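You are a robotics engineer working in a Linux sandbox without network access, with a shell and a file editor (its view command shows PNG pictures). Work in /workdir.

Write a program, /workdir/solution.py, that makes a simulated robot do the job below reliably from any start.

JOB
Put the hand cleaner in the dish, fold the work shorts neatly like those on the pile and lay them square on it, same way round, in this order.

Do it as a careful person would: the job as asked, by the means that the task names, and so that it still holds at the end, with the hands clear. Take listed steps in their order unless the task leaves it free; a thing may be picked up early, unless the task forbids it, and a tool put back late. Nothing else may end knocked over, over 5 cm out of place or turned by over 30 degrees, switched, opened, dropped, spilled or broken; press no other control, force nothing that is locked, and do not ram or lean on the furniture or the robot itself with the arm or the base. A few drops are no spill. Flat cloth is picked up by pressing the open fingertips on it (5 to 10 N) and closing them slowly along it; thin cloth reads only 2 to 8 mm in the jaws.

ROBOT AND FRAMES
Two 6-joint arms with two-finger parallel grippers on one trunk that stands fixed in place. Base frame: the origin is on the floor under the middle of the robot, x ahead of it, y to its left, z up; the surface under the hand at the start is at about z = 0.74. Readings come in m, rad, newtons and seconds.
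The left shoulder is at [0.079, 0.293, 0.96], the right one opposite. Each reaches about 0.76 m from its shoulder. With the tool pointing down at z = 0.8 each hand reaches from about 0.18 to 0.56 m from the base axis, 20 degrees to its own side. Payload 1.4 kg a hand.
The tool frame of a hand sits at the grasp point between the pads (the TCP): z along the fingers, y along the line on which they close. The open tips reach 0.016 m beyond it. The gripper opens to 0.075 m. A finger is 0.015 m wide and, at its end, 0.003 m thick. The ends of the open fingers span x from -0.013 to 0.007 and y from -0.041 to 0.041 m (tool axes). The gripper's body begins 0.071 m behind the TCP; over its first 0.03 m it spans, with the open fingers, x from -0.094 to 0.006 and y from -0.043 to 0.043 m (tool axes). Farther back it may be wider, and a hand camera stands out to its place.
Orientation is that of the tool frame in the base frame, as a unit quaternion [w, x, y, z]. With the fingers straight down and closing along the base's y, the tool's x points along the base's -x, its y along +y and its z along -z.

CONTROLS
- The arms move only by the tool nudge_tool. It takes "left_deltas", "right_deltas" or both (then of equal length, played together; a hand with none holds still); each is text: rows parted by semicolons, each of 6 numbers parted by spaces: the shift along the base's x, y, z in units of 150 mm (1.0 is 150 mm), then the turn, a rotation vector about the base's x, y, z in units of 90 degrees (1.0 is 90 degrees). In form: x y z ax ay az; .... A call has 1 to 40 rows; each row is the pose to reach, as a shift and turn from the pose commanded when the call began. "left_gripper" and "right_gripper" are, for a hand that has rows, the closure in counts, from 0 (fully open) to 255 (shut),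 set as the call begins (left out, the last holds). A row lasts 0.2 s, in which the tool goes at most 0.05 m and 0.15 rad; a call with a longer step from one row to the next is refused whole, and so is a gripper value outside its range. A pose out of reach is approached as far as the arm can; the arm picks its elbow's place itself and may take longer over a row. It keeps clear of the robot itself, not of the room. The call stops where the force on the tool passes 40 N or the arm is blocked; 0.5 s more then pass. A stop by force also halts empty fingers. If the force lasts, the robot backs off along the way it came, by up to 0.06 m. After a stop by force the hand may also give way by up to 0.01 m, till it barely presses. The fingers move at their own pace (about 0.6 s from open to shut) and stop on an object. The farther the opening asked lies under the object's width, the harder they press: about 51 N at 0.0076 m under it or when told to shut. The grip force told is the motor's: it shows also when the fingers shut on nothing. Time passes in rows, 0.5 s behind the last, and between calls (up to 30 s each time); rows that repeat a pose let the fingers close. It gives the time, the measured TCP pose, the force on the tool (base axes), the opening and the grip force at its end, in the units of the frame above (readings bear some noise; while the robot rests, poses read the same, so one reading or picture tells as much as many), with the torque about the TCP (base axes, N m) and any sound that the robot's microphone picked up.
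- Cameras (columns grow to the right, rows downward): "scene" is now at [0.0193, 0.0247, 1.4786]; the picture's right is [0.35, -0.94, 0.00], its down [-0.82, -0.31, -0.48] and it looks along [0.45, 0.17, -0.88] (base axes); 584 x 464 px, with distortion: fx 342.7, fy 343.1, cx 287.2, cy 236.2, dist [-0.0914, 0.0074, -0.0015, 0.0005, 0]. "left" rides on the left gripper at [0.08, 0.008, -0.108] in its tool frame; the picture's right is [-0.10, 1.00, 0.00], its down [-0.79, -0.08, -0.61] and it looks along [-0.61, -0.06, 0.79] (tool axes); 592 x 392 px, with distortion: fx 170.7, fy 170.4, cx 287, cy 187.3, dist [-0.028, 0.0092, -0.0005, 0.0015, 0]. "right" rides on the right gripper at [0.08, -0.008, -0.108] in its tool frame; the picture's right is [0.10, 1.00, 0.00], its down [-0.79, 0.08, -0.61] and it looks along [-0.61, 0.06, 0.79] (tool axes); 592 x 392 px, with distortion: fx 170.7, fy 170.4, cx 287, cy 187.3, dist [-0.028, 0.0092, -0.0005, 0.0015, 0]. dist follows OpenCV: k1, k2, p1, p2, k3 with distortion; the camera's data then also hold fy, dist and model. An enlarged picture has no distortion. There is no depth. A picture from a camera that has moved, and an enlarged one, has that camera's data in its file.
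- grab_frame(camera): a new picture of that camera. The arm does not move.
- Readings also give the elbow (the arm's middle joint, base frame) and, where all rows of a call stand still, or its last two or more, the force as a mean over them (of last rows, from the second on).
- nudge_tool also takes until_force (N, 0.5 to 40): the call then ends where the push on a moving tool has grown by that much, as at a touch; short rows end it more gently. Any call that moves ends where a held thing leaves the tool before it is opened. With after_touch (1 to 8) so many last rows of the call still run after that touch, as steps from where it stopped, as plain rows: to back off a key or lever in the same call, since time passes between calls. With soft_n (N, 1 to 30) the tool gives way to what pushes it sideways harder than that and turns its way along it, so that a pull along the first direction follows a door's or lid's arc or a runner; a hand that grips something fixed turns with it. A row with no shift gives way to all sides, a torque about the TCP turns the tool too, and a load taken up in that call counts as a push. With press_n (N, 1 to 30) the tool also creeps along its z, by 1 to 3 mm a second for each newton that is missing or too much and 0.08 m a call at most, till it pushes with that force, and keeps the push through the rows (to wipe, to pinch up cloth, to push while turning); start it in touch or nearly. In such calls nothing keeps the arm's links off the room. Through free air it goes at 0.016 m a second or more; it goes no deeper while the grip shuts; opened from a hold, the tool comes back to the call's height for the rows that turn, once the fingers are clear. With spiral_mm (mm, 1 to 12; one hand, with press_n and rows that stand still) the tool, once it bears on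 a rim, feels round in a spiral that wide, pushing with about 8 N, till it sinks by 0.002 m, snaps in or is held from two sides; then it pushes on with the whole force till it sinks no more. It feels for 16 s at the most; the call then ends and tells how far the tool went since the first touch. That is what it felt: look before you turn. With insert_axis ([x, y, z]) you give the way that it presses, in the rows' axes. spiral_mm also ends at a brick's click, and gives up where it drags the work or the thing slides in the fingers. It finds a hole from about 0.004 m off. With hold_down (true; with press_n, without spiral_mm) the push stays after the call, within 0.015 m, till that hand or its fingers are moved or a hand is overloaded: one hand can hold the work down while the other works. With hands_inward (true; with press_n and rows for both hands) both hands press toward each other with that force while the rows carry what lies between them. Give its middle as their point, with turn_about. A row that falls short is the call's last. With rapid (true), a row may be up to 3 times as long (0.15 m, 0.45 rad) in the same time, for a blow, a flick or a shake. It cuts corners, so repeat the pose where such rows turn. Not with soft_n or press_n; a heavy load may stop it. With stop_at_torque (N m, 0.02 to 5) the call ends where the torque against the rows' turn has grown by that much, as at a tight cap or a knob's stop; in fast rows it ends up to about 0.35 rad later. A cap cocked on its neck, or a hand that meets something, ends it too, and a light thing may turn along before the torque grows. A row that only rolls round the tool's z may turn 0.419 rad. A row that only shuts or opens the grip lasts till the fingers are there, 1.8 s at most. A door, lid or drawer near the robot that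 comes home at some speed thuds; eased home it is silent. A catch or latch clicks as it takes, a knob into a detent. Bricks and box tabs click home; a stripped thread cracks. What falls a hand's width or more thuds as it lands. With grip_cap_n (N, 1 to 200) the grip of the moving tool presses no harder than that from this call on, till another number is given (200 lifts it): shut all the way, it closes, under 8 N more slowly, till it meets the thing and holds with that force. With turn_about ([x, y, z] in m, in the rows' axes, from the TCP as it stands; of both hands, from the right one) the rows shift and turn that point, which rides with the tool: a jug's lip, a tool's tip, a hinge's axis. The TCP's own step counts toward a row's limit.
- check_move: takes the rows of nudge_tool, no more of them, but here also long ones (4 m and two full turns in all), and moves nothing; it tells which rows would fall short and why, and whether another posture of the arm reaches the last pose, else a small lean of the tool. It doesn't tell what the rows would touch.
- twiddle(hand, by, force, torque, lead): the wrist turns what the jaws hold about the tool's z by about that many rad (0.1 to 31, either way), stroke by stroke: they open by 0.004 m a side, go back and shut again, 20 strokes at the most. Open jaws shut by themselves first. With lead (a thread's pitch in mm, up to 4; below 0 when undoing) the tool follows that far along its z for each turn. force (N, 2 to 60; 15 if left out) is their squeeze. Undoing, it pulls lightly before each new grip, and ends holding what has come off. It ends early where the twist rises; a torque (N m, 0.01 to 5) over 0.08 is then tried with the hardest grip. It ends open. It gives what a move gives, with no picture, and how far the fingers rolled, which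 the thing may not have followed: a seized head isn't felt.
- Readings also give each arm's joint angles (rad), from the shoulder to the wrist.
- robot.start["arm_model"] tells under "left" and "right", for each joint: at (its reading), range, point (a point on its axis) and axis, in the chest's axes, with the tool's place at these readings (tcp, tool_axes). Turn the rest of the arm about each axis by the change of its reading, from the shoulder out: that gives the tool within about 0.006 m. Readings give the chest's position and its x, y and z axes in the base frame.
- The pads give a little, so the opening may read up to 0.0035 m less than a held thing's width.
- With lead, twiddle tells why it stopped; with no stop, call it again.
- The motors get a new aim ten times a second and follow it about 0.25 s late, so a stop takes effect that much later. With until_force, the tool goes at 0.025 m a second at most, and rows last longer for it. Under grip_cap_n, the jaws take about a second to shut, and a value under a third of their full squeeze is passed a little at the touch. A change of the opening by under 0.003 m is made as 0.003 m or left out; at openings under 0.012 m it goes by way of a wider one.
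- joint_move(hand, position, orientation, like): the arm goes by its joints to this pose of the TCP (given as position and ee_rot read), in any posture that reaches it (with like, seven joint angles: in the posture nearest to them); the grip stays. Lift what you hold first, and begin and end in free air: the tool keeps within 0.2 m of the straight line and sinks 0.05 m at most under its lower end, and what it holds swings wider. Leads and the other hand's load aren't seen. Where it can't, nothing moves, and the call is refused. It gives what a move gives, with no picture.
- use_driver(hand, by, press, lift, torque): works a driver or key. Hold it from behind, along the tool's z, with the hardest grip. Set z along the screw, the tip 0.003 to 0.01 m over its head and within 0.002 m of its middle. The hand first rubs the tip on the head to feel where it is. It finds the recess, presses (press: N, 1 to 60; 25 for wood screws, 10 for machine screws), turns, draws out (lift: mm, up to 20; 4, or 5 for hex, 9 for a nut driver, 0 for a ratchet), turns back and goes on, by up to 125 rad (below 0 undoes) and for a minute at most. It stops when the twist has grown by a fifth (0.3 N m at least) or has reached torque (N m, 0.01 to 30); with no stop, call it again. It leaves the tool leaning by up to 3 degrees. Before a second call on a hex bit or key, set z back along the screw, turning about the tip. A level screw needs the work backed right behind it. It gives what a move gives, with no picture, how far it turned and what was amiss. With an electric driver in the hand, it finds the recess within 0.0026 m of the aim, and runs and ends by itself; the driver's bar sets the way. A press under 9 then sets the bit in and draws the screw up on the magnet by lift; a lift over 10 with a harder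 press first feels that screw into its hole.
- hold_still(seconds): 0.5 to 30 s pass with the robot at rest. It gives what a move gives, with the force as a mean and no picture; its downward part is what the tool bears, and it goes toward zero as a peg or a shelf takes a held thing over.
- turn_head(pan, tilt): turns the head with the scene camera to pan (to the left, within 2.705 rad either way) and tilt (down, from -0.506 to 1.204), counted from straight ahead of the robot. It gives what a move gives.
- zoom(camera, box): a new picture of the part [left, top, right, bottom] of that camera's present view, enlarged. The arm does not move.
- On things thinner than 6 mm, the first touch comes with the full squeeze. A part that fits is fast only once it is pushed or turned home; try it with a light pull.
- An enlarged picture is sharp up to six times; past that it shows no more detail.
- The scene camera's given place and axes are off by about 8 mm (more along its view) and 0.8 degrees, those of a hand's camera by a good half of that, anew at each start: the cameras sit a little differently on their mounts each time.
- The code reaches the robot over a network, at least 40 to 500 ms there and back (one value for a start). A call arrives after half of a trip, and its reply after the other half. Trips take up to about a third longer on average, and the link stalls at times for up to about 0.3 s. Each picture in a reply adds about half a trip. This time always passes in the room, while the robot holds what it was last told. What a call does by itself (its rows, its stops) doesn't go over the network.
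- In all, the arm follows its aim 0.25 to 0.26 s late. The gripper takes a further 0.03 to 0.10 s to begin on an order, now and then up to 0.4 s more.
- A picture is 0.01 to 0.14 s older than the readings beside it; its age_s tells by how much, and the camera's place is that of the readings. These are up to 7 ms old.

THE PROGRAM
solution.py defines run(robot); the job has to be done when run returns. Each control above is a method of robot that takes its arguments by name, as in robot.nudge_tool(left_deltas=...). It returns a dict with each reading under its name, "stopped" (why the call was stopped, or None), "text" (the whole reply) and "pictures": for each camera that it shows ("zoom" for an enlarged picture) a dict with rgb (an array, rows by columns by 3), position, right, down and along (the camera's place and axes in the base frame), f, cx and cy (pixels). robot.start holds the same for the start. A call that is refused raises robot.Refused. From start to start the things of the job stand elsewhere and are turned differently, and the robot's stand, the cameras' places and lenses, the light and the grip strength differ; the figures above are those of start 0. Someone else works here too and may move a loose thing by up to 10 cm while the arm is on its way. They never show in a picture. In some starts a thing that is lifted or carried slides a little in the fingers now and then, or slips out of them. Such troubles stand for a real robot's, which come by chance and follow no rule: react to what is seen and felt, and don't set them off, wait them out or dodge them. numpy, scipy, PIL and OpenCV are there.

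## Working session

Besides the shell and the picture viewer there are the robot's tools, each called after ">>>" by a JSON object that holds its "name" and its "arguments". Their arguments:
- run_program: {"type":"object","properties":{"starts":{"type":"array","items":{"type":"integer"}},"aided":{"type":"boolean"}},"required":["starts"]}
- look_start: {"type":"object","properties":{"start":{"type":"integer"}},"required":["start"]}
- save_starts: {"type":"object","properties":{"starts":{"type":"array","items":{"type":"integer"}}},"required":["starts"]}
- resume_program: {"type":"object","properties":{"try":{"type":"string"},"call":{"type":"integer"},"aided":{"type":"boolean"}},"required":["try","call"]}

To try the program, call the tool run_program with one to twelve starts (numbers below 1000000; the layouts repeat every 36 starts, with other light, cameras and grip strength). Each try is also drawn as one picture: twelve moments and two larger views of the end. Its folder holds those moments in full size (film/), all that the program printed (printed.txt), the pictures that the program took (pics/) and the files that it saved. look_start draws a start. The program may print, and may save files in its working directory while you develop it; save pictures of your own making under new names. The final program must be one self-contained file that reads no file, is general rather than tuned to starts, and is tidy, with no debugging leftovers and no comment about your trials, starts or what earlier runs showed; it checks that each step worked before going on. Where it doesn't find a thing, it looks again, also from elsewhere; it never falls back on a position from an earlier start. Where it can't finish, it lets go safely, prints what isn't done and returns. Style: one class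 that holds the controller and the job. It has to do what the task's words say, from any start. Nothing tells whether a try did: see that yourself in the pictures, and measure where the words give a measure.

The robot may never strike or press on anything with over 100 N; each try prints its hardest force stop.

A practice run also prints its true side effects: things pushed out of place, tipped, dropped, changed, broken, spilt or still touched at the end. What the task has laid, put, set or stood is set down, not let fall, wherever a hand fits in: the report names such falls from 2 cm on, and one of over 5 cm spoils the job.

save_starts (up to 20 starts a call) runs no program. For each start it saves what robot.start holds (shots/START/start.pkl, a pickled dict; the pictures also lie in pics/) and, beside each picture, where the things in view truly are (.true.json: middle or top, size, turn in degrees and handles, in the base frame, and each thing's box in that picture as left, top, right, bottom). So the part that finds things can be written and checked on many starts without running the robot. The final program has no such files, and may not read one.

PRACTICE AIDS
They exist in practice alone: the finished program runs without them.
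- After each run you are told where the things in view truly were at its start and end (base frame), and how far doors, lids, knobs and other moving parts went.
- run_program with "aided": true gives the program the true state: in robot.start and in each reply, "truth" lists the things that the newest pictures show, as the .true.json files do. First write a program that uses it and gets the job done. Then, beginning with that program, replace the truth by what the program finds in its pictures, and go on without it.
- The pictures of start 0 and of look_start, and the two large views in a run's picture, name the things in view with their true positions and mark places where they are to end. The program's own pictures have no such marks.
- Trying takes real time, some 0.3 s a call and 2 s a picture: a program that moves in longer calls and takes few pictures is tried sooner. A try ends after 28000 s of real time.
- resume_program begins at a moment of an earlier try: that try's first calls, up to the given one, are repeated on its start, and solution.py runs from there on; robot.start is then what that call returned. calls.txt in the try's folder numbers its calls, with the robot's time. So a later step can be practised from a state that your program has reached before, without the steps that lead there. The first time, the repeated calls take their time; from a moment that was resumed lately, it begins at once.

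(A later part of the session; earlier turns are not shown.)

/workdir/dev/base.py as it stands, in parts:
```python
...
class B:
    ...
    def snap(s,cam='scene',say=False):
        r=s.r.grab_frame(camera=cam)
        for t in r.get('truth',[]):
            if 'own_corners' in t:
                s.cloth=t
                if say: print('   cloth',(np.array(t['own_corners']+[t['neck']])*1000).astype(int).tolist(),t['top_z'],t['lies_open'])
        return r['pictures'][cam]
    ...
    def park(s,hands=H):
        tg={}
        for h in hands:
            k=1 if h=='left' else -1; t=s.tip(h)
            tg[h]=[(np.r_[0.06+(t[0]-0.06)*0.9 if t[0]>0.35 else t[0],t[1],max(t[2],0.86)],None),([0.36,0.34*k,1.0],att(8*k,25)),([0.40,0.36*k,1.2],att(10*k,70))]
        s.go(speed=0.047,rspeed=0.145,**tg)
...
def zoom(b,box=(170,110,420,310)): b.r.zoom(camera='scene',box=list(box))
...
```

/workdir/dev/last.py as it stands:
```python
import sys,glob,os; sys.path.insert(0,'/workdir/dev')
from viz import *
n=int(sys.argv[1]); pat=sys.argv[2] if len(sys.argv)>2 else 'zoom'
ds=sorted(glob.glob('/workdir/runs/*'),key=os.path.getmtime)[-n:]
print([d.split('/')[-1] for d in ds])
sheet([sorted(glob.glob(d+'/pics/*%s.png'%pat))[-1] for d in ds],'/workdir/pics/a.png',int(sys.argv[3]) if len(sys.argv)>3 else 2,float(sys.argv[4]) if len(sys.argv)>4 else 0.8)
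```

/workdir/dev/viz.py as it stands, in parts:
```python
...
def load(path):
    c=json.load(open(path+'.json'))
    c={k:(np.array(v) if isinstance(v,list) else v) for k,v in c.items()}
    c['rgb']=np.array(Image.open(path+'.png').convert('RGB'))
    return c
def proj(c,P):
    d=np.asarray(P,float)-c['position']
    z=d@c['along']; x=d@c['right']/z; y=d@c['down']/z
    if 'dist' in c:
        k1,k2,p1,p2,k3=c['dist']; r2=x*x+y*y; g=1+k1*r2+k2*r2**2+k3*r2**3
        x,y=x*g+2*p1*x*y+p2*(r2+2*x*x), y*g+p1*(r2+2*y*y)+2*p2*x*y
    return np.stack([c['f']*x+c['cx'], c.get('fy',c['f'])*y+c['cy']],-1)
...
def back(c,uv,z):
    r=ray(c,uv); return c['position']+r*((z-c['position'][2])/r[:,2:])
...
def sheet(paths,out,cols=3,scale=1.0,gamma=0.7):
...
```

>>> {"name": "run_program", "arguments": {"starts": [2,3,6,8], "aided": true}}

```text
start 2: the program ran to its end; ended at 19 s after 14 calls; force stops 0; side effects: none; picture: runs/016_start2/film.png
truly, at the start (base frame, m): hand cleaner middle [0.371, -0.301, 0.798], turned -89.0 degrees; dish top [0.72, -0.162, 0.744], turned -78.0 degrees; blue work shorts middle [0.468, 0.24, 0.743], its own corners (two of the hem, then the upper outer ends) [[0.214, 0.544, 0.746], [0.247, -0.089, 0.746], [0.72, 0.054, 0.747], [0.699, 0.447, 0.751]], the middle of its top edge [0.71, 0.252, 0.742], 100% lying open; folded blue shorts middle [0.376, -0.344, 0.764], turned -88.0 degrees; folded blue shorts middle [0.356, -0.347, 0.748], turned -90.0 degrees
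truly, at the end (base frame, m): hand cleaner middle [0.371, -0.301, 0.798], turned -89.0 degrees; dish top [0.72, -0.162, 0.744], turned -78.0 degrees; blue work shorts middle [0.466, 0.246, 0.742], its own corners (two of the hem, then the upper outer ends) [[0.217, 0.557, 0.743], [0.249, -0.085, 0.744], [0.714, 0.058, 0.745], [0.698, 0.45, 0.75]], the middle of its top edge [0.706, 0.256, 0.742], 100% lying open; folded blue shorts middle [0.376, -0.344, 0.764], turned -88.0 degrees; folded blue shorts middle [0.356, -0.347, 0.748], turned -90.0 degrees; dish middle [0.72, -0.162, 0.75], turned -78.0 degrees
edge 0.12 0.11 [0.343 0.518 0.743] 0.013000000000000029
press   t6 l [341 513 743] z[-0.01  0.01 -1.  ] F[ 0  2 10] op35.9 g0
shut    t9 l [343 508 741] z[ 0.   -0.01 -1.  ] F[-2 -2 12] op0.0 g46
laid    t16 l [373 -59 768] z[ 0.21  0.31 -0.93] F[-1  3  2] op0.0 g46
   ! left hand out of reach, approached as far as the arm can: row 1 (row 1: joint 4 at its end (1 is at the shoulder); short by 0.032 m and 0.0 rad)
   cloth [[217, 557, 743], [249, -85, 744], [714, 58, 745], [698, 450, 750], [706, 256, 742]] 0.757 1.0

start 3: the program ran to its end; ended at 27 s after 14 calls; force stops 0; side effects: none; picture: runs/016_start3/film.png
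truly, at the start (base frame, m): hand cleaner middle [0.367, -0.229, 0.798], turned -87.0 degrees; dish top [0.697, -0.221, 0.744], turned -113.0 degrees; blue work shorts middle [0.468, 0.24, 0.743], its own corners (two of the hem, then the upper outer ends) [[0.214, 0.544, 0.746], [0.247, -0.089, 0.746], [0.72, 0.054, 0.747], [0.699, 0.447, 0.751]], the middle of its top edge [0.71, 0.252, 0.742], 100% lying open; folded blue shorts middle [0.373, -0.272, 0.764], turned -86.0 degrees; folded blue shorts middle [0.355, -0.273, 0.748], turned -88.0 degrees
truly, at the end (base frame, m): hand cleaner middle [0.367, -0.229, 0.798], turned -87.0 degrees; dish top [0.697, -0.221, 0.744], turned -113.0 degrees; blue work shorts middle [0.458, 0.11, 0.748], its own corners (two of the hem, then the upper outer ends) [[0.25, -0.062, 0.76], [0.248, -0.107, 0.742], [0.713, 0.061, 0.745], [0.662, 0.16, 0.75]], the middle of its top edge [0.681, 0.256, 0.749], 54% lying open; folded blue shorts middle [0.355, -0.273, 0.748], turned -88.0 degrees; folded blue shorts middle [0.373, -0.272, 0.764], turned -86.0 degrees; dish middle [0.697, -0.221, 0.75], turned -113.0 degrees
edge 0.06 0.11 [0.281 0.521 0.743] 0.01600000000000003
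press   t8 l [281 516 743] z[ 0.    0.01 -1.  ] F[-2  1 12] op35.8 g0
shut    t14 l [282 514 742] z[-0.    0.02 -1.  ] F[-2 -1 12] op1.9 g19
laid    t23 l [308 -58 764] z[ 0.11  0.38 -0.92] F[-5 12  1] op1.9 g19
   ! left hand out of reach, approached as far as the arm can: row 1 (row 1: joint 4 at its end (1 is at the shoulder); short by 0.03 m and 0.0 rad)
   cloth [[250, -62, 760], [248, -107, 742], [713, 61, 745], [662, 160, 750], [681, 256, 749]] 0.794 0.54

start 6: the program ran to its end; ended at 18 s after 14 calls; force stops 0; side effects: work shorts is still touched; picture: runs/016_start6/film.png
truly, at the start (base frame, m): hand cleaner middle [0.358, -0.275, 0.798], turned -92.0 degrees; dish top [0.709, -0.159, 0.744], turned -124.0 degrees; blue work shorts middle [0.468, 0.24, 0.743], its own corners (two of the hem, then the upper outer ends) [[0.214, 0.544, 0.746], [0.247, -0.089, 0.746], [0.72, 0.054, 0.747], [0.699, 0.447, 0.751]], the middle of its top edge [0.71, 0.252, 0.742], 100% lying open; folded blue shorts middle [0.361, -0.319, 0.764], turned -90.0 degrees; folded blue shorts middle [0.341, -0.32, 0.748], turned -93.0 degrees
truly, at the end (base frame, m): hand cleaner middle [0.358, -0.275, 0.798], turned -92.0 degrees; dish top [0.709, -0.159, 0.744], turned -124.0 degrees; blue work shorts middle [0.465, 0.099, 0.747], its own corners (two of the hem, then the upper outer ends) [[0.281, 0.04, 0.758], [0.247, -0.091, 0.742], [0.715, 0.065, 0.745], [0.603, 0.207, 0.761]], the middle of its top edge [0.695, 0.239, 0.766], 49% lying open; folded blue shorts middle [0.361, -0.319, 0.764], turned -90.0 degrees; folded blue shorts middle [0.341, -0.32, 0.748], turned -93.0 degrees; dish middle [0.709, -0.159, 0.75], turned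 -124.0 degrees
edge 0.12 0.11 [0.344 0.507 0.743] 0.028000000000000042
press   t6 l [342 503 742] z[-0.    0.02 -1.  ] F[-3 -1 11] op60.1 g0
shut    t9 l [343 498 742] z[-0.    0.01 -1.  ] F[-1  0 12] op8.6 g34
laid    t16 l [367 -41 764] z[ 0.17  0.36 -0.92] F[ 3 -3  1] op5.0 g14
   ! left hand out of reach, approached as far as the arm can: row 1 (row 1: joint 4 at its end (1 is at the shoulder); short by 0.034 m and 0.0 rad)
   cloth [[281, 40, 758], [247, -91, 742], [715, 65, 745], [603, 207, 761], [695, 239, 766]] 0.784 0.49

start 8: the program ran to its end; ended at 21 s after 14 calls; force stops 0; side effects: none; picture: runs/016_start8/film.png
truly, at the start (base frame, m): hand cleaner middle [0.371, -0.239, 0.798], turned -90.0 degrees; dish top [0.637, -0.09, 0.744], turned -113.0 degrees; blue work shorts middle [0.468, 0.24, 0.743], its own corners (two of the hem, then the upper outer ends) [[0.214, 0.544, 0.746], [0.247, -0.089, 0.746], [0.72, 0.054, 0.747], [0.699, 0.447, 0.751]], the middle of its top edge [0.71, 0.252, 0.742], 100% lying open; folded blue shorts middle [0.375, -0.283, 0.764], turned -89.0 degrees; folded blue shorts middle [0.355, -0.286, 0.748], turned -92.0 degrees; dish middle [0.637, -0.09, 0.75], turned -113.0 degrees
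truly, at the end (base frame, m): hand cleaner middle [0.371, -0.239, 0.798], turned -90.0 degrees; dish top [0.637, -0.09, 0.744], turned -113.0 degrees; blue work shorts middle [0.468, 0.24, 0.742], its own corners (two of the hem, then the upper outer ends) [[0.215, 0.544, 0.743], [0.247, -0.09, 0.744], [0.72, 0.053, 0.745], [0.699, 0.447, 0.75]], the middle of its top edge [0.71, 0.252, 0.742], 100% lying open; folded blue shorts middle [0.355, -0.286, 0.748], turned -92.0 degrees; folded blue shorts middle [0.375, -0.283, 0.764], turned -89.0 degrees; dish middle [0.637, -0.09, 0.75], turned -113.0 degrees
edge 0.12 0.22 [0.343 0.517 0.743] 0.03800000000000005
press   t7 l [336 519 741] z[-0.02 -0.02 -1.  ] F[-3 -5 10] op35.7 g0
shut    t9 l [337 528 740] z[-0.01 -0.01 -1.  ] F[-3 -2 11] op0.0 g43
laid    t18 l [372 -62 757] z[ 0.21  0.3  -0.93] F[-5  7 -1] op0.0 g44
   ! left hand out of reach, approached as far as the arm can: row 1 (row 1: the arm can't take that pose from this posture; short by 0.0 m and 0.07 rad)
   ! left hand out of reach, approached as far as the arm can: row 2 (row 2: joint 4 at its end (1 is at the shoulder); short by 0.01 m and 0.0 rad)
   cloth [[215, 544, 743], [247, -90, 744], [720, 53, 745], [699, 447, 750], [710, 252, 742]] 0.757 1.0
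```

```bash
cd /workdir; python - <<'E'
import sys; sys.path.insert(0,'dev')
from viz import *
import glob
R=sorted(glob.glob('runs/*'))[-4:]
sheet([np.array(Image.open(sorted(glob.glob(r+'/pics/*scene.png'))[-2]).convert('RGB').resize((500,400),box=(100,110,380,334))) for r in R]+[np.array(Image.open(sorted(glob.glob(r+'/pics/*zoom.png'))[-1]).convert('RGB').resize((500,400))) for r in R],'pics/a.png',4,0.9)
E
```

```text
(no output)
```

View /workdir/pics/a.png

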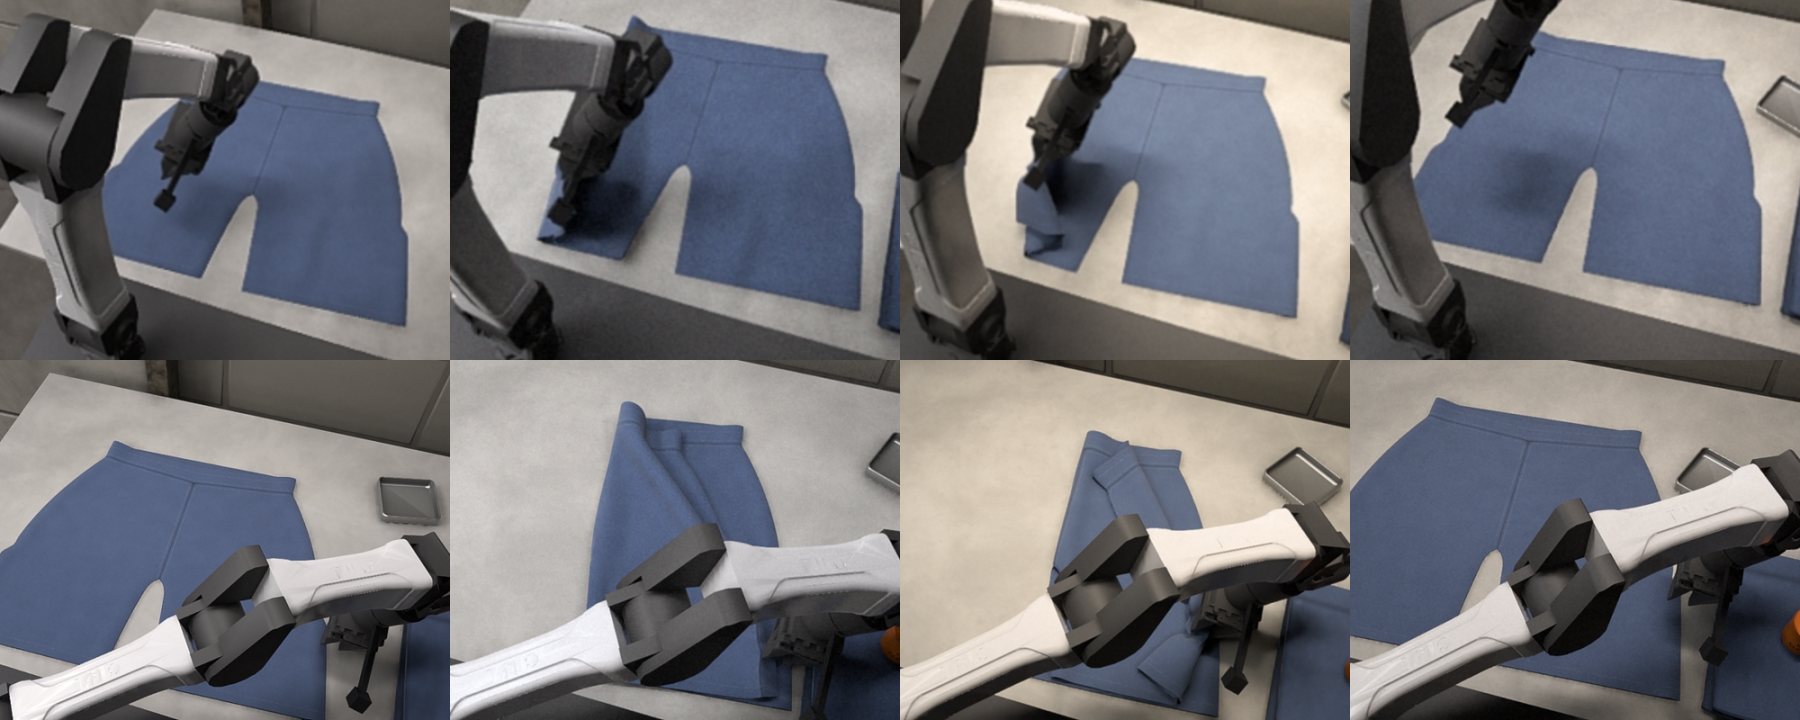

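```bash
cd /workdir && python - <<'E'
import sys; sys.path.insert(0,'dev')
from viz import *
import glob
R=sorted(glob.glob('runs/016*'))
sheet([sorted(glob.glob(r+'/pics/*left.png'))[-1] for r in R],'pics/a.png',2,1.2)
print(open(sorted(glob.glob(R[0]+'/pics/*left.json'))[-1]).read())
E
```

```text
{"position": [0.2637, 0.5199, 0.8829], "right": [0.0493, 0.9987, 0.0143], "down": [0.784, -0.0475, 0.6189], "along": [0.6188, -0.0194, -0.7853], "f": 170.7, "cx": 287.0, "cy": 187.3, "fy": 170.4, "dist": [-0.028, 0.0092, -0.0005, 0.0015, 0], "model": "radial", "age_s": 0.035}
```

View /workdir/pics/a.png

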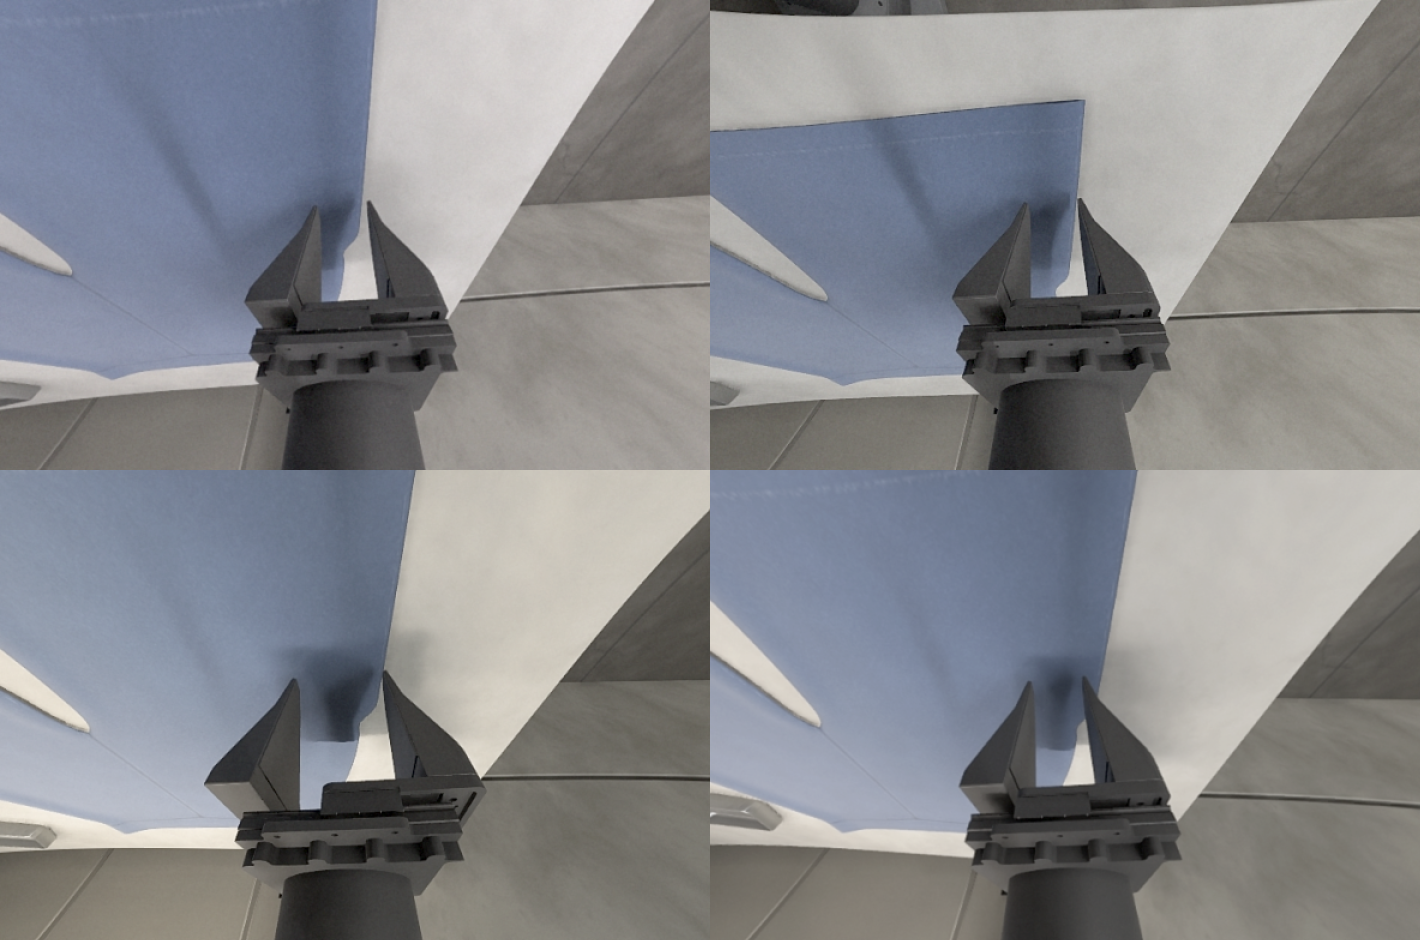

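```bash
cd /workdir && cat dev/base.py > solution.py && cat >> solution.py <<'E'
def run(robot):
    b=B(robot)
    b.last=robot.turn_head(pan=0.0,tilt=1.1)
    b.park(); b.snap()
E
```

```text
(no output)
```

>>> {"name": "run_program", "arguments": {"starts": [0,5,7,13,15,17,20,25,28,31,34,35]}}

```text
start 0: the program ran to its end; ended at 5 s after 3 calls; force stops 0; side effects: none; picture: runs/017_start0/film.png
truly, at the start (base frame, m): hand cleaner middle [0.409, -0.25, 0.798], turned -87.0 degrees; dish top [0.661, -0.146, 0.744], turned -82.0 degrees; blue work shorts middle [0.5, 0.342, 0.743], its own corners (two of the hem, then the upper outer ends) [[0.238, 0.639, 0.746], [0.288, 0.007, 0.746], [0.756, 0.163, 0.747], [0.725, 0.554, 0.751]], the middle of its top edge [0.741, 0.361, 0.742], 100% lying open; folded blue shorts middle [0.416, -0.293, 0.764], turned -86.0 degrees; folded blue shorts middle [0.397, -0.294, 0.748], turned -88.0 degrees; dish middle [0.661, -0.146, 0.75], turned -82.0 degrees
truly, at the end (base frame, m): hand cleaner middle [0.409, -0.25, 0.798], turned -87.0 degrees; dish top [0.661, -0.146, 0.744], turned -82.0 degrees; blue work shorts middle [0.5, 0.342, 0.743], its own corners (two of the hem, then the upper outer ends) [[0.238, 0.639, 0.746], [0.288, 0.007, 0.746], [0.756, 0.163, 0.747], [0.725, 0.554, 0.751]], the middle of its top edge [0.741, 0.361, 0.742], 100% lying open; folded blue shorts middle [0.416, -0.293, 0.764], turned -86.0 degrees

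start 5: the program ran to its end; ended at 4 s after 3 calls; force stops 0; side effects: none; picture: runs/017_start5/film.png
truly, at the start (base frame, m): hand cleaner middle [0.306, -0.27, 0.798], turned -90.0 degrees; dish top [0.568, -0.177, 0.744], turned -89.0 degrees; blue work shorts middle [0.46, 0.252, 0.743], its own corners (two of the hem, then the upper outer ends) [[0.182, 0.534, 0.747], [0.267, -0.095, 0.746], [0.726, 0.088, 0.747], [0.673, 0.477, 0.751]], the middle of its top edge [0.7, 0.284, 0.742], 100% lying open; folded blue shorts middle [0.31, -0.314, 0.764], turned -89.0 degrees; folded blue shorts middle [0.29, -0.317, 0.748], turned -92.0 degrees; dish middle [0.568, -0.177, 0.75], turned -89.0 degrees
truly, at the end (base frame, m): hand cleaner middle [0.306, -0.27, 0.798], turned -90.0 degrees; dish top [0.568, -0.177, 0.744], turned -89.0 degrees; blue work shorts middle [0.46, 0.252, 0.743], its own corners (two of the hem, then the upper outer ends) [[0.182, 0.534, 0.747], [0.267, -0.095, 0.746], [0.726, 0.088, 0.747], [0.673, 0.477, 0.751]], the middle of its top edge [0.7, 0.284, 0.742], 100% lying open; folded blue shorts middle [0.31, -0.314, 0.764], turned -89.0 degrees

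start 7: the program ran to its end; ended at 5 s after 3 calls; force stops 0; side effects: none; picture: runs/017_start7/film.png
truly, at the start (base frame, m): hand cleaner middle [0.321, -0.297, 0.798], turned -94.0 degrees; dish top [0.625, -0.252, 0.744], turned -127.0 degrees; blue work shorts middle [0.418, 0.19, 0.743], its own corners (two of the hem, then the upper outer ends) [[0.164, 0.494, 0.746], [0.197, -0.139, 0.746], [0.67, 0.004, 0.747], [0.649, 0.397, 0.751]], the middle of its top edge [0.66, 0.202, 0.742], 100% lying open; folded blue shorts middle [0.322, -0.341, 0.764], turned -93.0 degrees; folded blue shorts middle [0.302, -0.339, 0.748], turned -95.0 degrees; dish middle [0.625, -0.252, 0.75], turned -127.0 degrees
truly, at the end (base frame, m): hand cleaner middle [0.321, -0.297, 0.798], turned -94.0 degrees; dish top [0.625, -0.252, 0.744], turned -127.0 degrees; blue work shorts middle [0.418, 0.19, 0.743], its own corners (two of the hem, then the upper outer ends) [[0.164, 0.494, 0.746], [0.197, -0.139, 0.746], [0.67, 0.004, 0.747], [0.649, 0.397, 0.751]], the middle of its top edge [0.66, 0.202, 0.742], 100% lying open

start 13: the program ran to its end; ended at 5 s after 3 calls; force stops 0; side effects: none; picture: runs/017_start13/film.png
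truly, at the start (base frame, m): hand cleaner middle [0.322, -0.238, 0.798], turned -92.0 degrees; dish top [0.591, -0.059, 0.744], turned -109.0 degrees; blue work shorts middle [0.427, 0.344, 0.743], its own corners (two of the hem, then the upper outer ends) [[0.161, 0.638, 0.746], [0.22, 0.006, 0.746], [0.686, 0.168, 0.747], [0.649, 0.56, 0.751]], the middle of its top edge [0.668, 0.366, 0.742], 100% lying open; folded blue shorts middle [0.325, -0.282, 0.764], turned -91.0 degrees; folded blue shorts middle [0.305, -0.282, 0.748], turned -94.0 degrees; dish middle [0.591, -0.059, 0.75], turned -109.0 degrees
truly, at the end (base frame, m): hand cleaner middle [0.322, -0.238, 0.798], turned -92.0 degrees; dish top [0.591, -0.059, 0.744], turned -109.0 degrees; blue work shorts middle [0.427, 0.344, 0.743], its own corners (two of the hem, then the upper outer ends) [[0.161, 0.638, 0.746], [0.22, 0.006, 0.746], [0.686, 0.168, 0.747], [0.649, 0.56, 0.751]], the middle of its top edge [0.668, 0.366, 0.742], 100% lying open; folded blue shorts middle [0.325, -0.282, 0.764], turned -91.0 degrees

start 15: the program ran to its end; ended at 5 s after 3 calls; force stops 0; side effects: none; picture: runs/017_start15/film.png
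truly, at the start (base frame, m): hand cleaner middle [0.321, -0.339, 0.798], turned -92.0 degrees; dish top [0.6, -0.253, 0.744], turned -65.0 degrees; blue work shorts middle [0.418, 0.19, 0.743], its own corners (two of the hem, then the upper outer ends) [[0.164, 0.494, 0.746], [0.197, -0.139, 0.746], [0.67, 0.004, 0.747], [0.649, 0.397, 0.751]], the middle of its top edge [0.66, 0.202, 0.742], 100% lying open; folded blue shorts middle [0.323, -0.383, 0.764], turned -91.0 degrees; folded blue shorts middle [0.303, -0.383, 0.748], turned -94.0 degrees; dish middle [0.6, -0.253, 0.75], turned -65.0 degrees
truly, at the end (base frame, m): hand cleaner middle [0.321, -0.339, 0.798], turned -92.0 degrees; dish top [0.6, -0.253, 0.744], turned -65.0 degrees; blue work shorts middle [0.418, 0.19, 0.743], its own corners (two of the hem, then the upper outer ends) [[0.164, 0.494, 0.746], [0.197, -0.139, 0.746], [0.67, 0.004, 0.747], [0.649, 0.397, 0.751]], the middle of its top edge [0.66, 0.202, 0.742], 100% lying open; folded blue shorts middle [0.323, -0.383, 0.764], turned -91.0 degrees

start 17: the program ran to its end; ended at 5 s after 3 calls; force stops 0; side effects: none; picture: runs/017_start17/film.png
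truly, at the start (base frame, m): hand cleaner middle [0.374, -0.354, 0.798], turned -91.0 degrees; dish top [0.623, -0.23, 0.744], turned -93.0 degrees; blue work shorts middle [0.468, 0.14, 0.743], its own corners (two of the hem, then the upper outer ends) [[0.214, 0.444, 0.746], [0.247, -0.189, 0.746], [0.72, -0.046, 0.747], [0.699, 0.347, 0.751]], the middle of its top edge [0.71, 0.152, 0.742], 100% lying open; folded blue shorts middle [0.378, -0.398, 0.764], turned -90.0 degrees; folded blue shorts middle [0.358, -0.4, 0.748], turned -92.0 degrees
truly, at the end (base frame, m): hand cleaner middle [0.374, -0.354, 0.798], turned -91.0 degrees; dish top [0.623, -0.23, 0.744], turned -93.0 degrees; blue work shorts middle [0.468, 0.14, 0.743], its own corners (two of the hem, then the upper outer ends) [[0.214, 0.444, 0.746], [0.247, -0.189, 0.746], [0.72, -0.046, 0.747], [0.699, 0.347, 0.751]], the middle of its top edge [0.71, 0.152, 0.742], 100% lying open; folded blue shorts middle [0.378, -0.398, 0.764], turned -90.0 degrees; folded blue shorts middle [0.358, -0.4, 0.748], turned -92.0 degrees

start 20: the program ran to its end; ended at 5 s after 3 calls; force stops 0; side effects: none; picture: runs/017_start20/film.png
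truly, at the start (base frame, m): hand cleaner middle [0.306, -0.284, 0.798], turned -89.0 degrees; dish top [0.612, -0.126, 0.744], turned -100.0 degrees; blue work shorts middle [0.418, 0.24, 0.743], its own corners (two of the hem, then the upper outer ends) [[0.164, 0.544, 0.746], [0.197, -0.089, 0.746], [0.67, 0.054, 0.747], [0.649, 0.447, 0.751]], the middle of its top edge [0.66, 0.252, 0.742], 100% lying open; folded blue shorts middle [0.311, -0.328, 0.764], turned -88.0 degrees; folded blue shorts middle [0.291, -0.331, 0.748], turned -91.0 degrees; dish middle [0.612, -0.126, 0.75], turned -100.0 degrees
truly, at the end (base frame, m): hand cleaner middle [0.306, -0.284, 0.798], turned -89.0 degrees; dish top [0.612, -0.126, 0.744], turned -100.0 degrees; blue work shorts middle [0.418, 0.24, 0.743], its own corners (two of the hem, then the upper outer ends) [[0.164, 0.544, 0.746], [0.197, -0.089, 0.746], [0.67, 0.054, 0.747], [0.649, 0.447, 0.751]], the middle of its top edge [0.66, 0.252, 0.742], 100% lying open

start 25: the program ran to its end; ended at 5 s after 3 calls; force stops 0; side effects: none; picture: runs/017_start25/film.png
truly, at the start (base frame, m): hand cleaner middle [0.41, -0.282, 0.798], turned -88.0 degrees; dish top [0.719, -0.133, 0.744], turned -68.0 degrees; blue work shorts middle [0.518, 0.19, 0.743], its own corners (two of the hem, then the upper outer ends) [[0.264, 0.494, 0.746], [0.297, -0.139, 0.746], [0.77, 0.004, 0.747], [0.749, 0.396, 0.751]], the middle of its top edge [0.76, 0.202, 0.742], 100% lying open; folded blue shorts middle [0.416, -0.326, 0.764], turned -86.0 degrees; folded blue shorts middle [0.397, -0.327, 0.748], turned -89.0 degrees
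truly, at the end (base frame, m): hand cleaner middle [0.41, -0.282, 0.798], turned -88.0 degrees; dish top [0.719, -0.133, 0.744], turned -68.0 degrees; blue work shorts middle [0.518, 0.19, 0.743], its own corners (two of the hem, then the upper outer ends) [[0.264, 0.494, 0.746], [0.297, -0.139, 0.746], [0.77, 0.004, 0.747], [0.749, 0.396, 0.751]], the middle of its top edge [0.76, 0.202, 0.742], 100% lying open; folded blue shorts middle [0.416, -0.326, 0.764], turned -86.0 degrees

start 28: the program ran to its end; ended at 5 s after 3 calls; force stops 0; side effects: none; picture: runs/017_start28/film.png
truly, at the start (base frame, m): hand cleaner middle [0.365, -0.35, 0.798], turned -90.0 degrees; blue work shorts middle [0.468, 0.14, 0.743], its own corners (two of the hem, then the upper outer ends) [[0.214, 0.444, 0.746], [0.247, -0.189, 0.746], [0.72, -0.046, 0.747], [0.699, 0.347, 0.751]], the middle of its top edge [0.71, 0.152, 0.742], 100% lying open; folded blue shorts middle [0.369, -0.394, 0.764], turned -89.0 degrees; folded blue shorts middle [0.349, -0.397, 0.748], turned -91.0 degrees; dish middle [0.629, -0.354, 0.75], turned -67.0 degrees
truly, at the end (base frame, m): hand cleaner middle [0.365, -0.35, 0.798], turned -90.0 degrees; dish top [0.629, -0.354, 0.744], turned -67.0 degrees; blue work shorts middle [0.468, 0.14, 0.743], its own corners (two of the hem, then the upper outer ends) [[0.214, 0.444, 0.746], [0.247, -0.189, 0.746], [0.72, -0.046, 0.747], [0.699, 0.347, 0.751]], the middle of its top edge [0.71, 0.152, 0.742], 100% lying open; folded blue shorts middle [0.369, -0.394, 0.764], turned -89.0 degrees; folded blue shorts middle [0.349, -0.397, 0.748], turned -91.0 degrees

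start 31: the program ran to its end; ended at 5 s after 3 calls; force stops 0; side effects: none; picture: runs/017_start31/film.png
truly, at the start (base frame, m): hand cleaner middle [0.326, -0.234, 0.798], turned -95.0 degrees; dish top [0.62, -0.064, 0.744], turned -123.0 degrees; blue work shorts middle [0.421, 0.344, 0.743], its own corners (two of the hem, then the upper outer ends) [[0.154, 0.637, 0.746], [0.214, 0.006, 0.746], [0.68, 0.169, 0.747], [0.643, 0.56, 0.751]], the middle of its top edge [0.662, 0.367, 0.742], 100% lying open; folded blue shorts middle [0.326, -0.278, 0.764], turned -94.0 degrees; folded blue shorts middle [0.306, -0.274, 0.748], turned -96.0 degrees; dish middle [0.62, -0.064, 0.75], turned -123.0 degrees
truly, at the end (base frame, m): hand cleaner middle [0.326, -0.234, 0.798], turned -95.0 degrees; dish top [0.62, -0.064, 0.744], turned -123.0 degrees; blue work shorts middle [0.421, 0.344, 0.743], its own corners (two of the hem, then the upper outer ends) [[0.154, 0.637, 0.746], [0.214, 0.006, 0.746], [0.68, 0.169, 0.747], [0.643, 0.56, 0.751]], the middle of its top edge [0.662, 0.367, 0.742], 100% lying open

start 34: the program ran to its end; ended at 5 s after 3 calls; force stops 0; side effects: none; picture: runs/017_start34/film.png
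truly, at the start (base frame, m): hand cleaner middle [0.321, -0.247, 0.798], turned -91.0 degrees; dish top [0.647, -0.164, 0.744], turned -91.0 degrees; blue work shorts middle [0.443, 0.31, 0.743], its own corners (two of the hem, then the upper outer ends) [[0.159, 0.586, 0.747], [0.258, -0.041, 0.746], [0.713, 0.151, 0.747], [0.651, 0.539, 0.751]], the middle of its top edge [0.682, 0.347, 0.742], 100% lying open; folded blue shorts middle [0.324, -0.291, 0.764], turned -90.0 degrees; folded blue shorts middle [0.305, -0.293, 0.748], turned -93.0 degrees
truly, at the end (base frame, m): hand cleaner middle [0.321, -0.247, 0.798], turned -91.0 degrees; dish top [0.647, -0.164, 0.744], turned -91.0 degrees; blue work shorts middle [0.443, 0.31, 0.743], its own corners (two of the hem, then the upper outer ends) [[0.159, 0.586, 0.747], [0.258, -0.041, 0.746], [0.713, 0.151, 0.747], [0.651, 0.539, 0.751]], the middle of its top edge [0.682, 0.347, 0.742], 100% lying open; folded blue shorts middle [0.324, -0.291, 0.764], turned -90.0 degrees

start 35: the program ran to its end; ended at 6 s after 3 calls; force stops 0; side effects: none; picture: runs/017_start35/film.png
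truly, at the start (base frame, m): hand cleaner middle [0.429, -0.266, 0.798], turned -93.0 degrees; dish top [0.758, -0.185, 0.744], turned -57.0 degrees; blue work shorts middle [0.518, 0.24, 0.743], its own corners (two of the hem, then the upper outer ends) [[0.264, 0.544, 0.746], [0.297, -0.089, 0.746], [0.77, 0.054, 0.747], [0.749, 0.446, 0.751]], the middle of its top edge [0.76, 0.252, 0.742], 100% lying open; folded blue shorts middle [0.431, -0.309, 0.764], turned -92.0 degrees; folded blue shorts middle [0.411, -0.308, 0.748], turned -94.0 degrees
truly, at the end (base frame, m): hand cleaner middle [0.429, -0.266, 0.798], turned -93.0 degrees; dish top [0.758, -0.185, 0.744], turned -57.0 degrees; blue work shorts middle [0.518, 0.24, 0.743], its own corners (two of the hem, then the upper outer ends) [[0.264, 0.544, 0.746], [0.297, -0.089, 0.746], [0.77, 0.054, 0.747], [0.749, 0.446, 0.751]], the middle of its top edge [0.76, 0.252, 0.742], 100% lying open; folded blue shorts middle [0.431, -0.309, 0.764], turned -92.0 degrees
```

```bash
cd /workdir; python dev/last.py 12 scene 4 0.75
```

```text
['017_start31', '017_start28', '017_start35', '017_start15', '017_start34', '017_start25', '017_start13', '017_start5', '017_start20', '017_start17', '017_start7', '017_start0']
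```

View /workdir/pics/a.png

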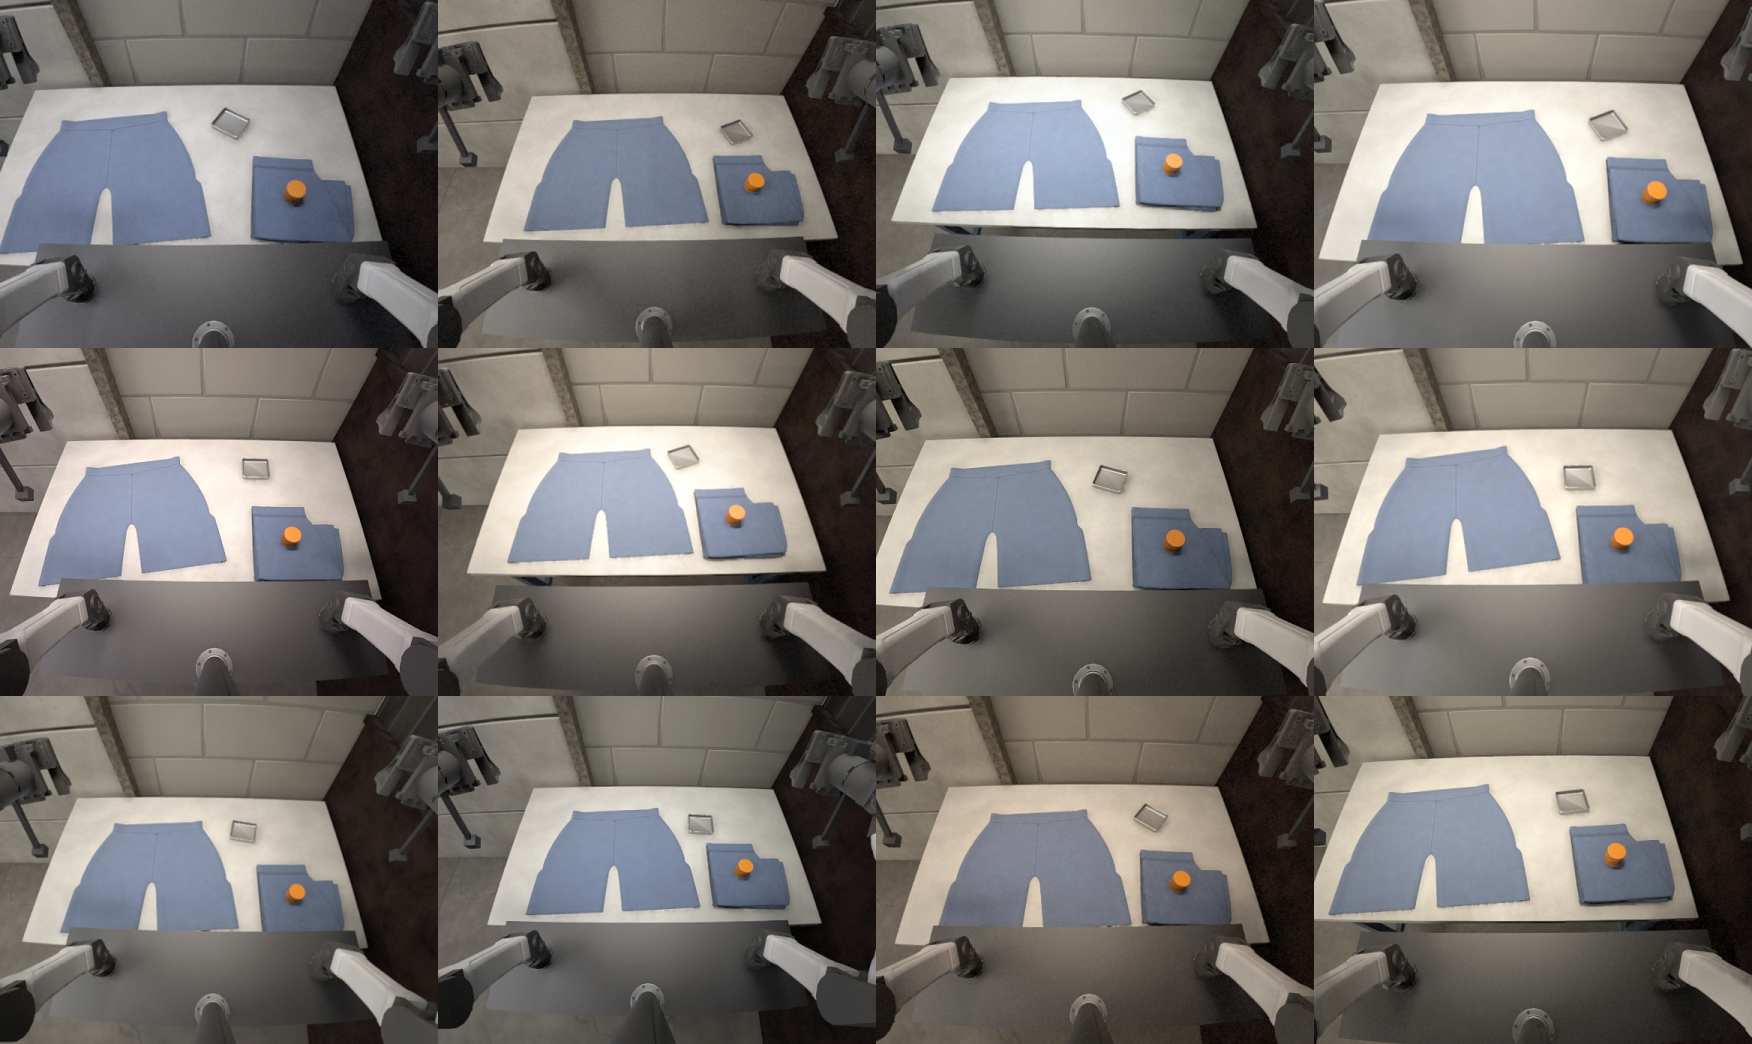

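```bash
cd /workdir && cat > dev/c1.py <<'E'
import sys,glob; sys.path.insert(0,'dev')
from viz import *
ps=sorted(glob.glob('shots/*/pics/000_left.png'))[::2]+sorted(glob.glob('shots/*/pics/000_right.png'))[::2]+sorted(glob.glob('runs/017*/pics/00[1-9]_scene.png'))+sorted(glob.glob('runs/01[456]*/pics/0[0-9][1-9]_[lr]*.png'))
Hh=[]
for p in ps:
    im=cv2.GaussianBlur(np.array(Image.open(p).convert('RGB')).astype(np.float32),(0,0),1.0)
    c=np.log((im[...,2]+10)/(im[...,0]+10)); lum=im.mean(2)
    row=[]
    for m in (lum>110,(lum>50)&(lum<=110),lum<=50):
        h=np.histogram(c[m],bins=240,range=(-0.4,0.8))[0]; row.append(np.r_[np.clip(np.sqrt(h)*4,0,255),255])
    r=np.concatenate(row); r[[80,241+80,482+80]]=120
    Hh.append(np.repeat(r[None],8,0))
Image.fromarray(np.concatenate(Hh).astype(np.uint8)).resize((1446,8*len(Hh))).save('pics/a.png'); print(len(ps))
E
python dev/c1.py
```

```text
63
```

View /workdir/pics/a.png

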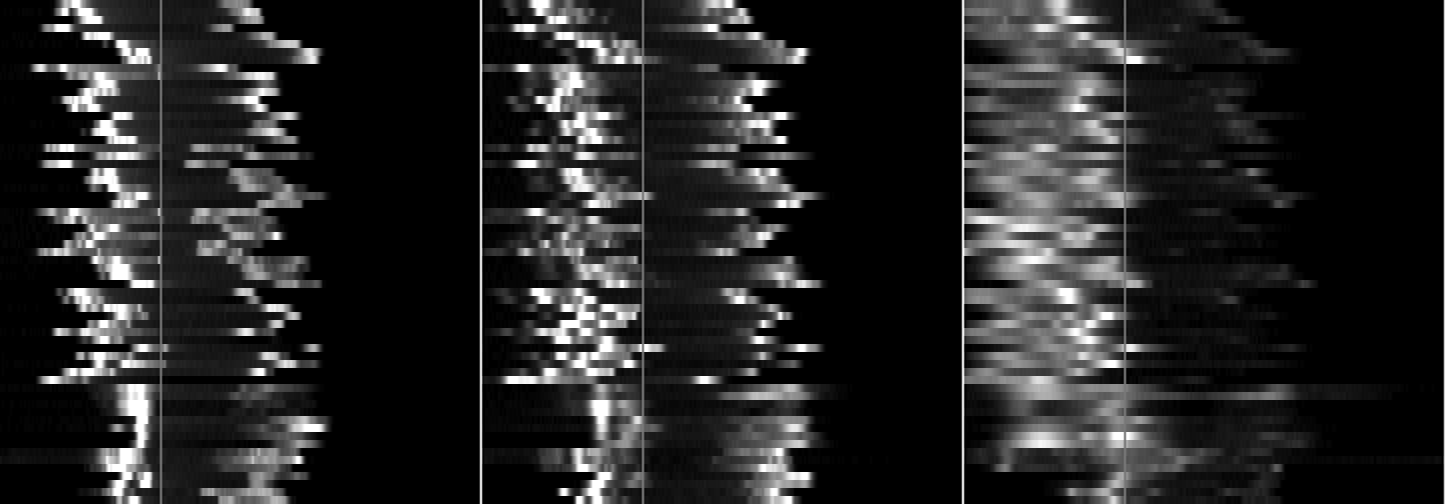

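```bash
cd /workdir && cat > dev/v1.py <<'E'
import sys,glob,json; sys.path.insert(0,'dev')
from viz import *
from scipy import optimize, ndimage
def tint(rgb):
    im=cv2.GaussianBlur(rgb.astype(np.float32),(0,0),0.8); c=np.log((im[...,2]+10)/(im[...,0]+10)); lum=im.mean(2)
    return c-np.median(c[(lum>100)&(c<0.06)]),lum
DIRS=np.array([[np.cos(a),np.sin(a)] for a in np.arange(16)*np.pi/8])
def solid(hx,hy,r,h):
    a=np.arange(24)*np.pi/12+np.pi/24
    ring=np.c_[np.sign(np.cos(a))*(hx-r)+r*np.cos(a),np.sign(np.sin(a))*(hy-r)+r*np.sin(a)]
    return np.array([[*p,z] for p in ring for z in (0,h)])
def fit(c,px,model,z,sz):
    want=(px@DIRS.T).max(0)
    p0=back(c,px.mean(0),z+model[:,2].mean())[0]
    def res(x):
        R=np.array([[np.cos(x[3]),np.sin(x[3]),0],[-np.sin(x[3]),np.cos(x[3]),0],[0,0,1]])
        return np.r_[(proj(c,model@R+x[:3])@DIRS.T).max(0)+x[4]-want,(x[2]-z)/sz,x[4]/1.0]
    return min((optimize.least_squares(res,[*p0[:2],z,a,0],x_scale=[.01,.01,.01,.1,1],loss='soft_l1') for a in (0,0.8,1.6,2.4)),key=lambda r:r.cost)
ims=[]
for d in sorted(glob.glob('runs/017*')):
    st=int(d.split('start')[1]); c=load(sorted(glob.glob(d+'/pics/*scene.png'))[-1][:-4]); T={t['name']:t for t in json.load(open('shots/%d/pics/000_scene.true.json'%st))['things']}
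    t,lum=tint(c['rgb'])
    o=(t<-0.7)&(lum>50); lab,n=ndimage.label(o); k=np.argmax(np.bincount(lab.ravel())[1:])+1; px=np.argwhere(lab==k)[:,::-1]
    rj=fit(c,px,solid(.0275,.0275,.0275,.052),0.772,1e-4); ej=rj.x[:2]-T['hand cleaner']['centre'][:2]
    L=np.log(lum+10); g=np.hypot(cv2.Sobel(L,-1,1,0),cv2.Sobel(L,-1,0,1))/8
    col=ndimage.binary_dilation((t>0.2)|(t<-0.5),iterations=3)
    e=ndimage.binary_fill_holes(ndimage.binary_closing((g>0.025)&~col,iterations=2)); lab,n=ndimage.label(e)
    best=None
    for k,sl in enumerate(ndimage.find_objects(lab),1):
        px=np.argwhere(lab[sl]==k)[:,::-1]+[sl[1].start,sl[0].start]
        if 200<len(px)<4000:
            r=fit(c,px,solid(.055,.05,.012,.02),0.74,1e-4)
            if best is None or r.cost<best.cost: best=r
    dt=T['dish'].get('top',T['dish'].get('centre')) if 'dish' in T else [0.623,-0.23]
    ed=best.x[:2]-dt[:2]
    print(st,'f%.0f'%c['f'],'jar',(ej*1000).round(),'%.1f %.1f'%(rj.cost,rj.x[4]),'dish',(ed*1000).round(),'%.1f %.1f'%(best.cost,best.x[4]),'diff',((ed-ej)*1000).round())
    im=c['rgb'].copy(); im[e]=im[e]//2+np.array([0,127,0],np.uint8); ims.append(im[80:340,200:560])
sheet(ims,'pics/a.png',4,1.0,1.0)
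E
python dev/v1.py
```

```text
0 f343 jar [ 27. -14.] 2.4 -1.0 dish [26. -8.] 5.8 3.7 diff [-1.  5.]
13 f332 jar [-5. -9.] 10.7 -2.1 dish [-19. -13.] 11.9 3.0 diff [-14.  -4.]
15 f347 jar [ -4. -22.] 4.2 -1.5 dish [ -7. -22.] 5.0 2.7 diff [-3.  0.]
17 f285 jar [15. 24.] 4.6 -1.7 dish [-318.  942.] 53.2 -6.8 diff [-333.  918.]
20 f286 jar [-14.  10.] 6.2 -1.9 dish [-26.   5.] 7.0 2.4 diff [-12.  -4.]
25 f306 jar [-2.  3.] 3.7 -2.4 dish [-793.  131.] 21.2 -0.6 diff [-791.  128.]
28 f294 jar [-19.   1.] 3.7 -1.3 dish [-357. 1044.] 55.4 -8.7 diff [-338. 1043.]
31 f350 jar [-2. 10.] 12.3 -2.4 dish [-23.  10.] 9.1 2.5 diff [-22.  -0.]
34 f310 jar [7. 5.] 5.7 -2.0 dish [-7.  4.] 7.3 3.1 diff [-15.  -2.]Traceback (most recent call last):
  File "/workdir/dev/v1.py", line 35, in <module>
    ed=best.x[:2]-dt[:2]
       ^^^^^^
AttributeError: 'NoneType' object has no attribute 'x'
```

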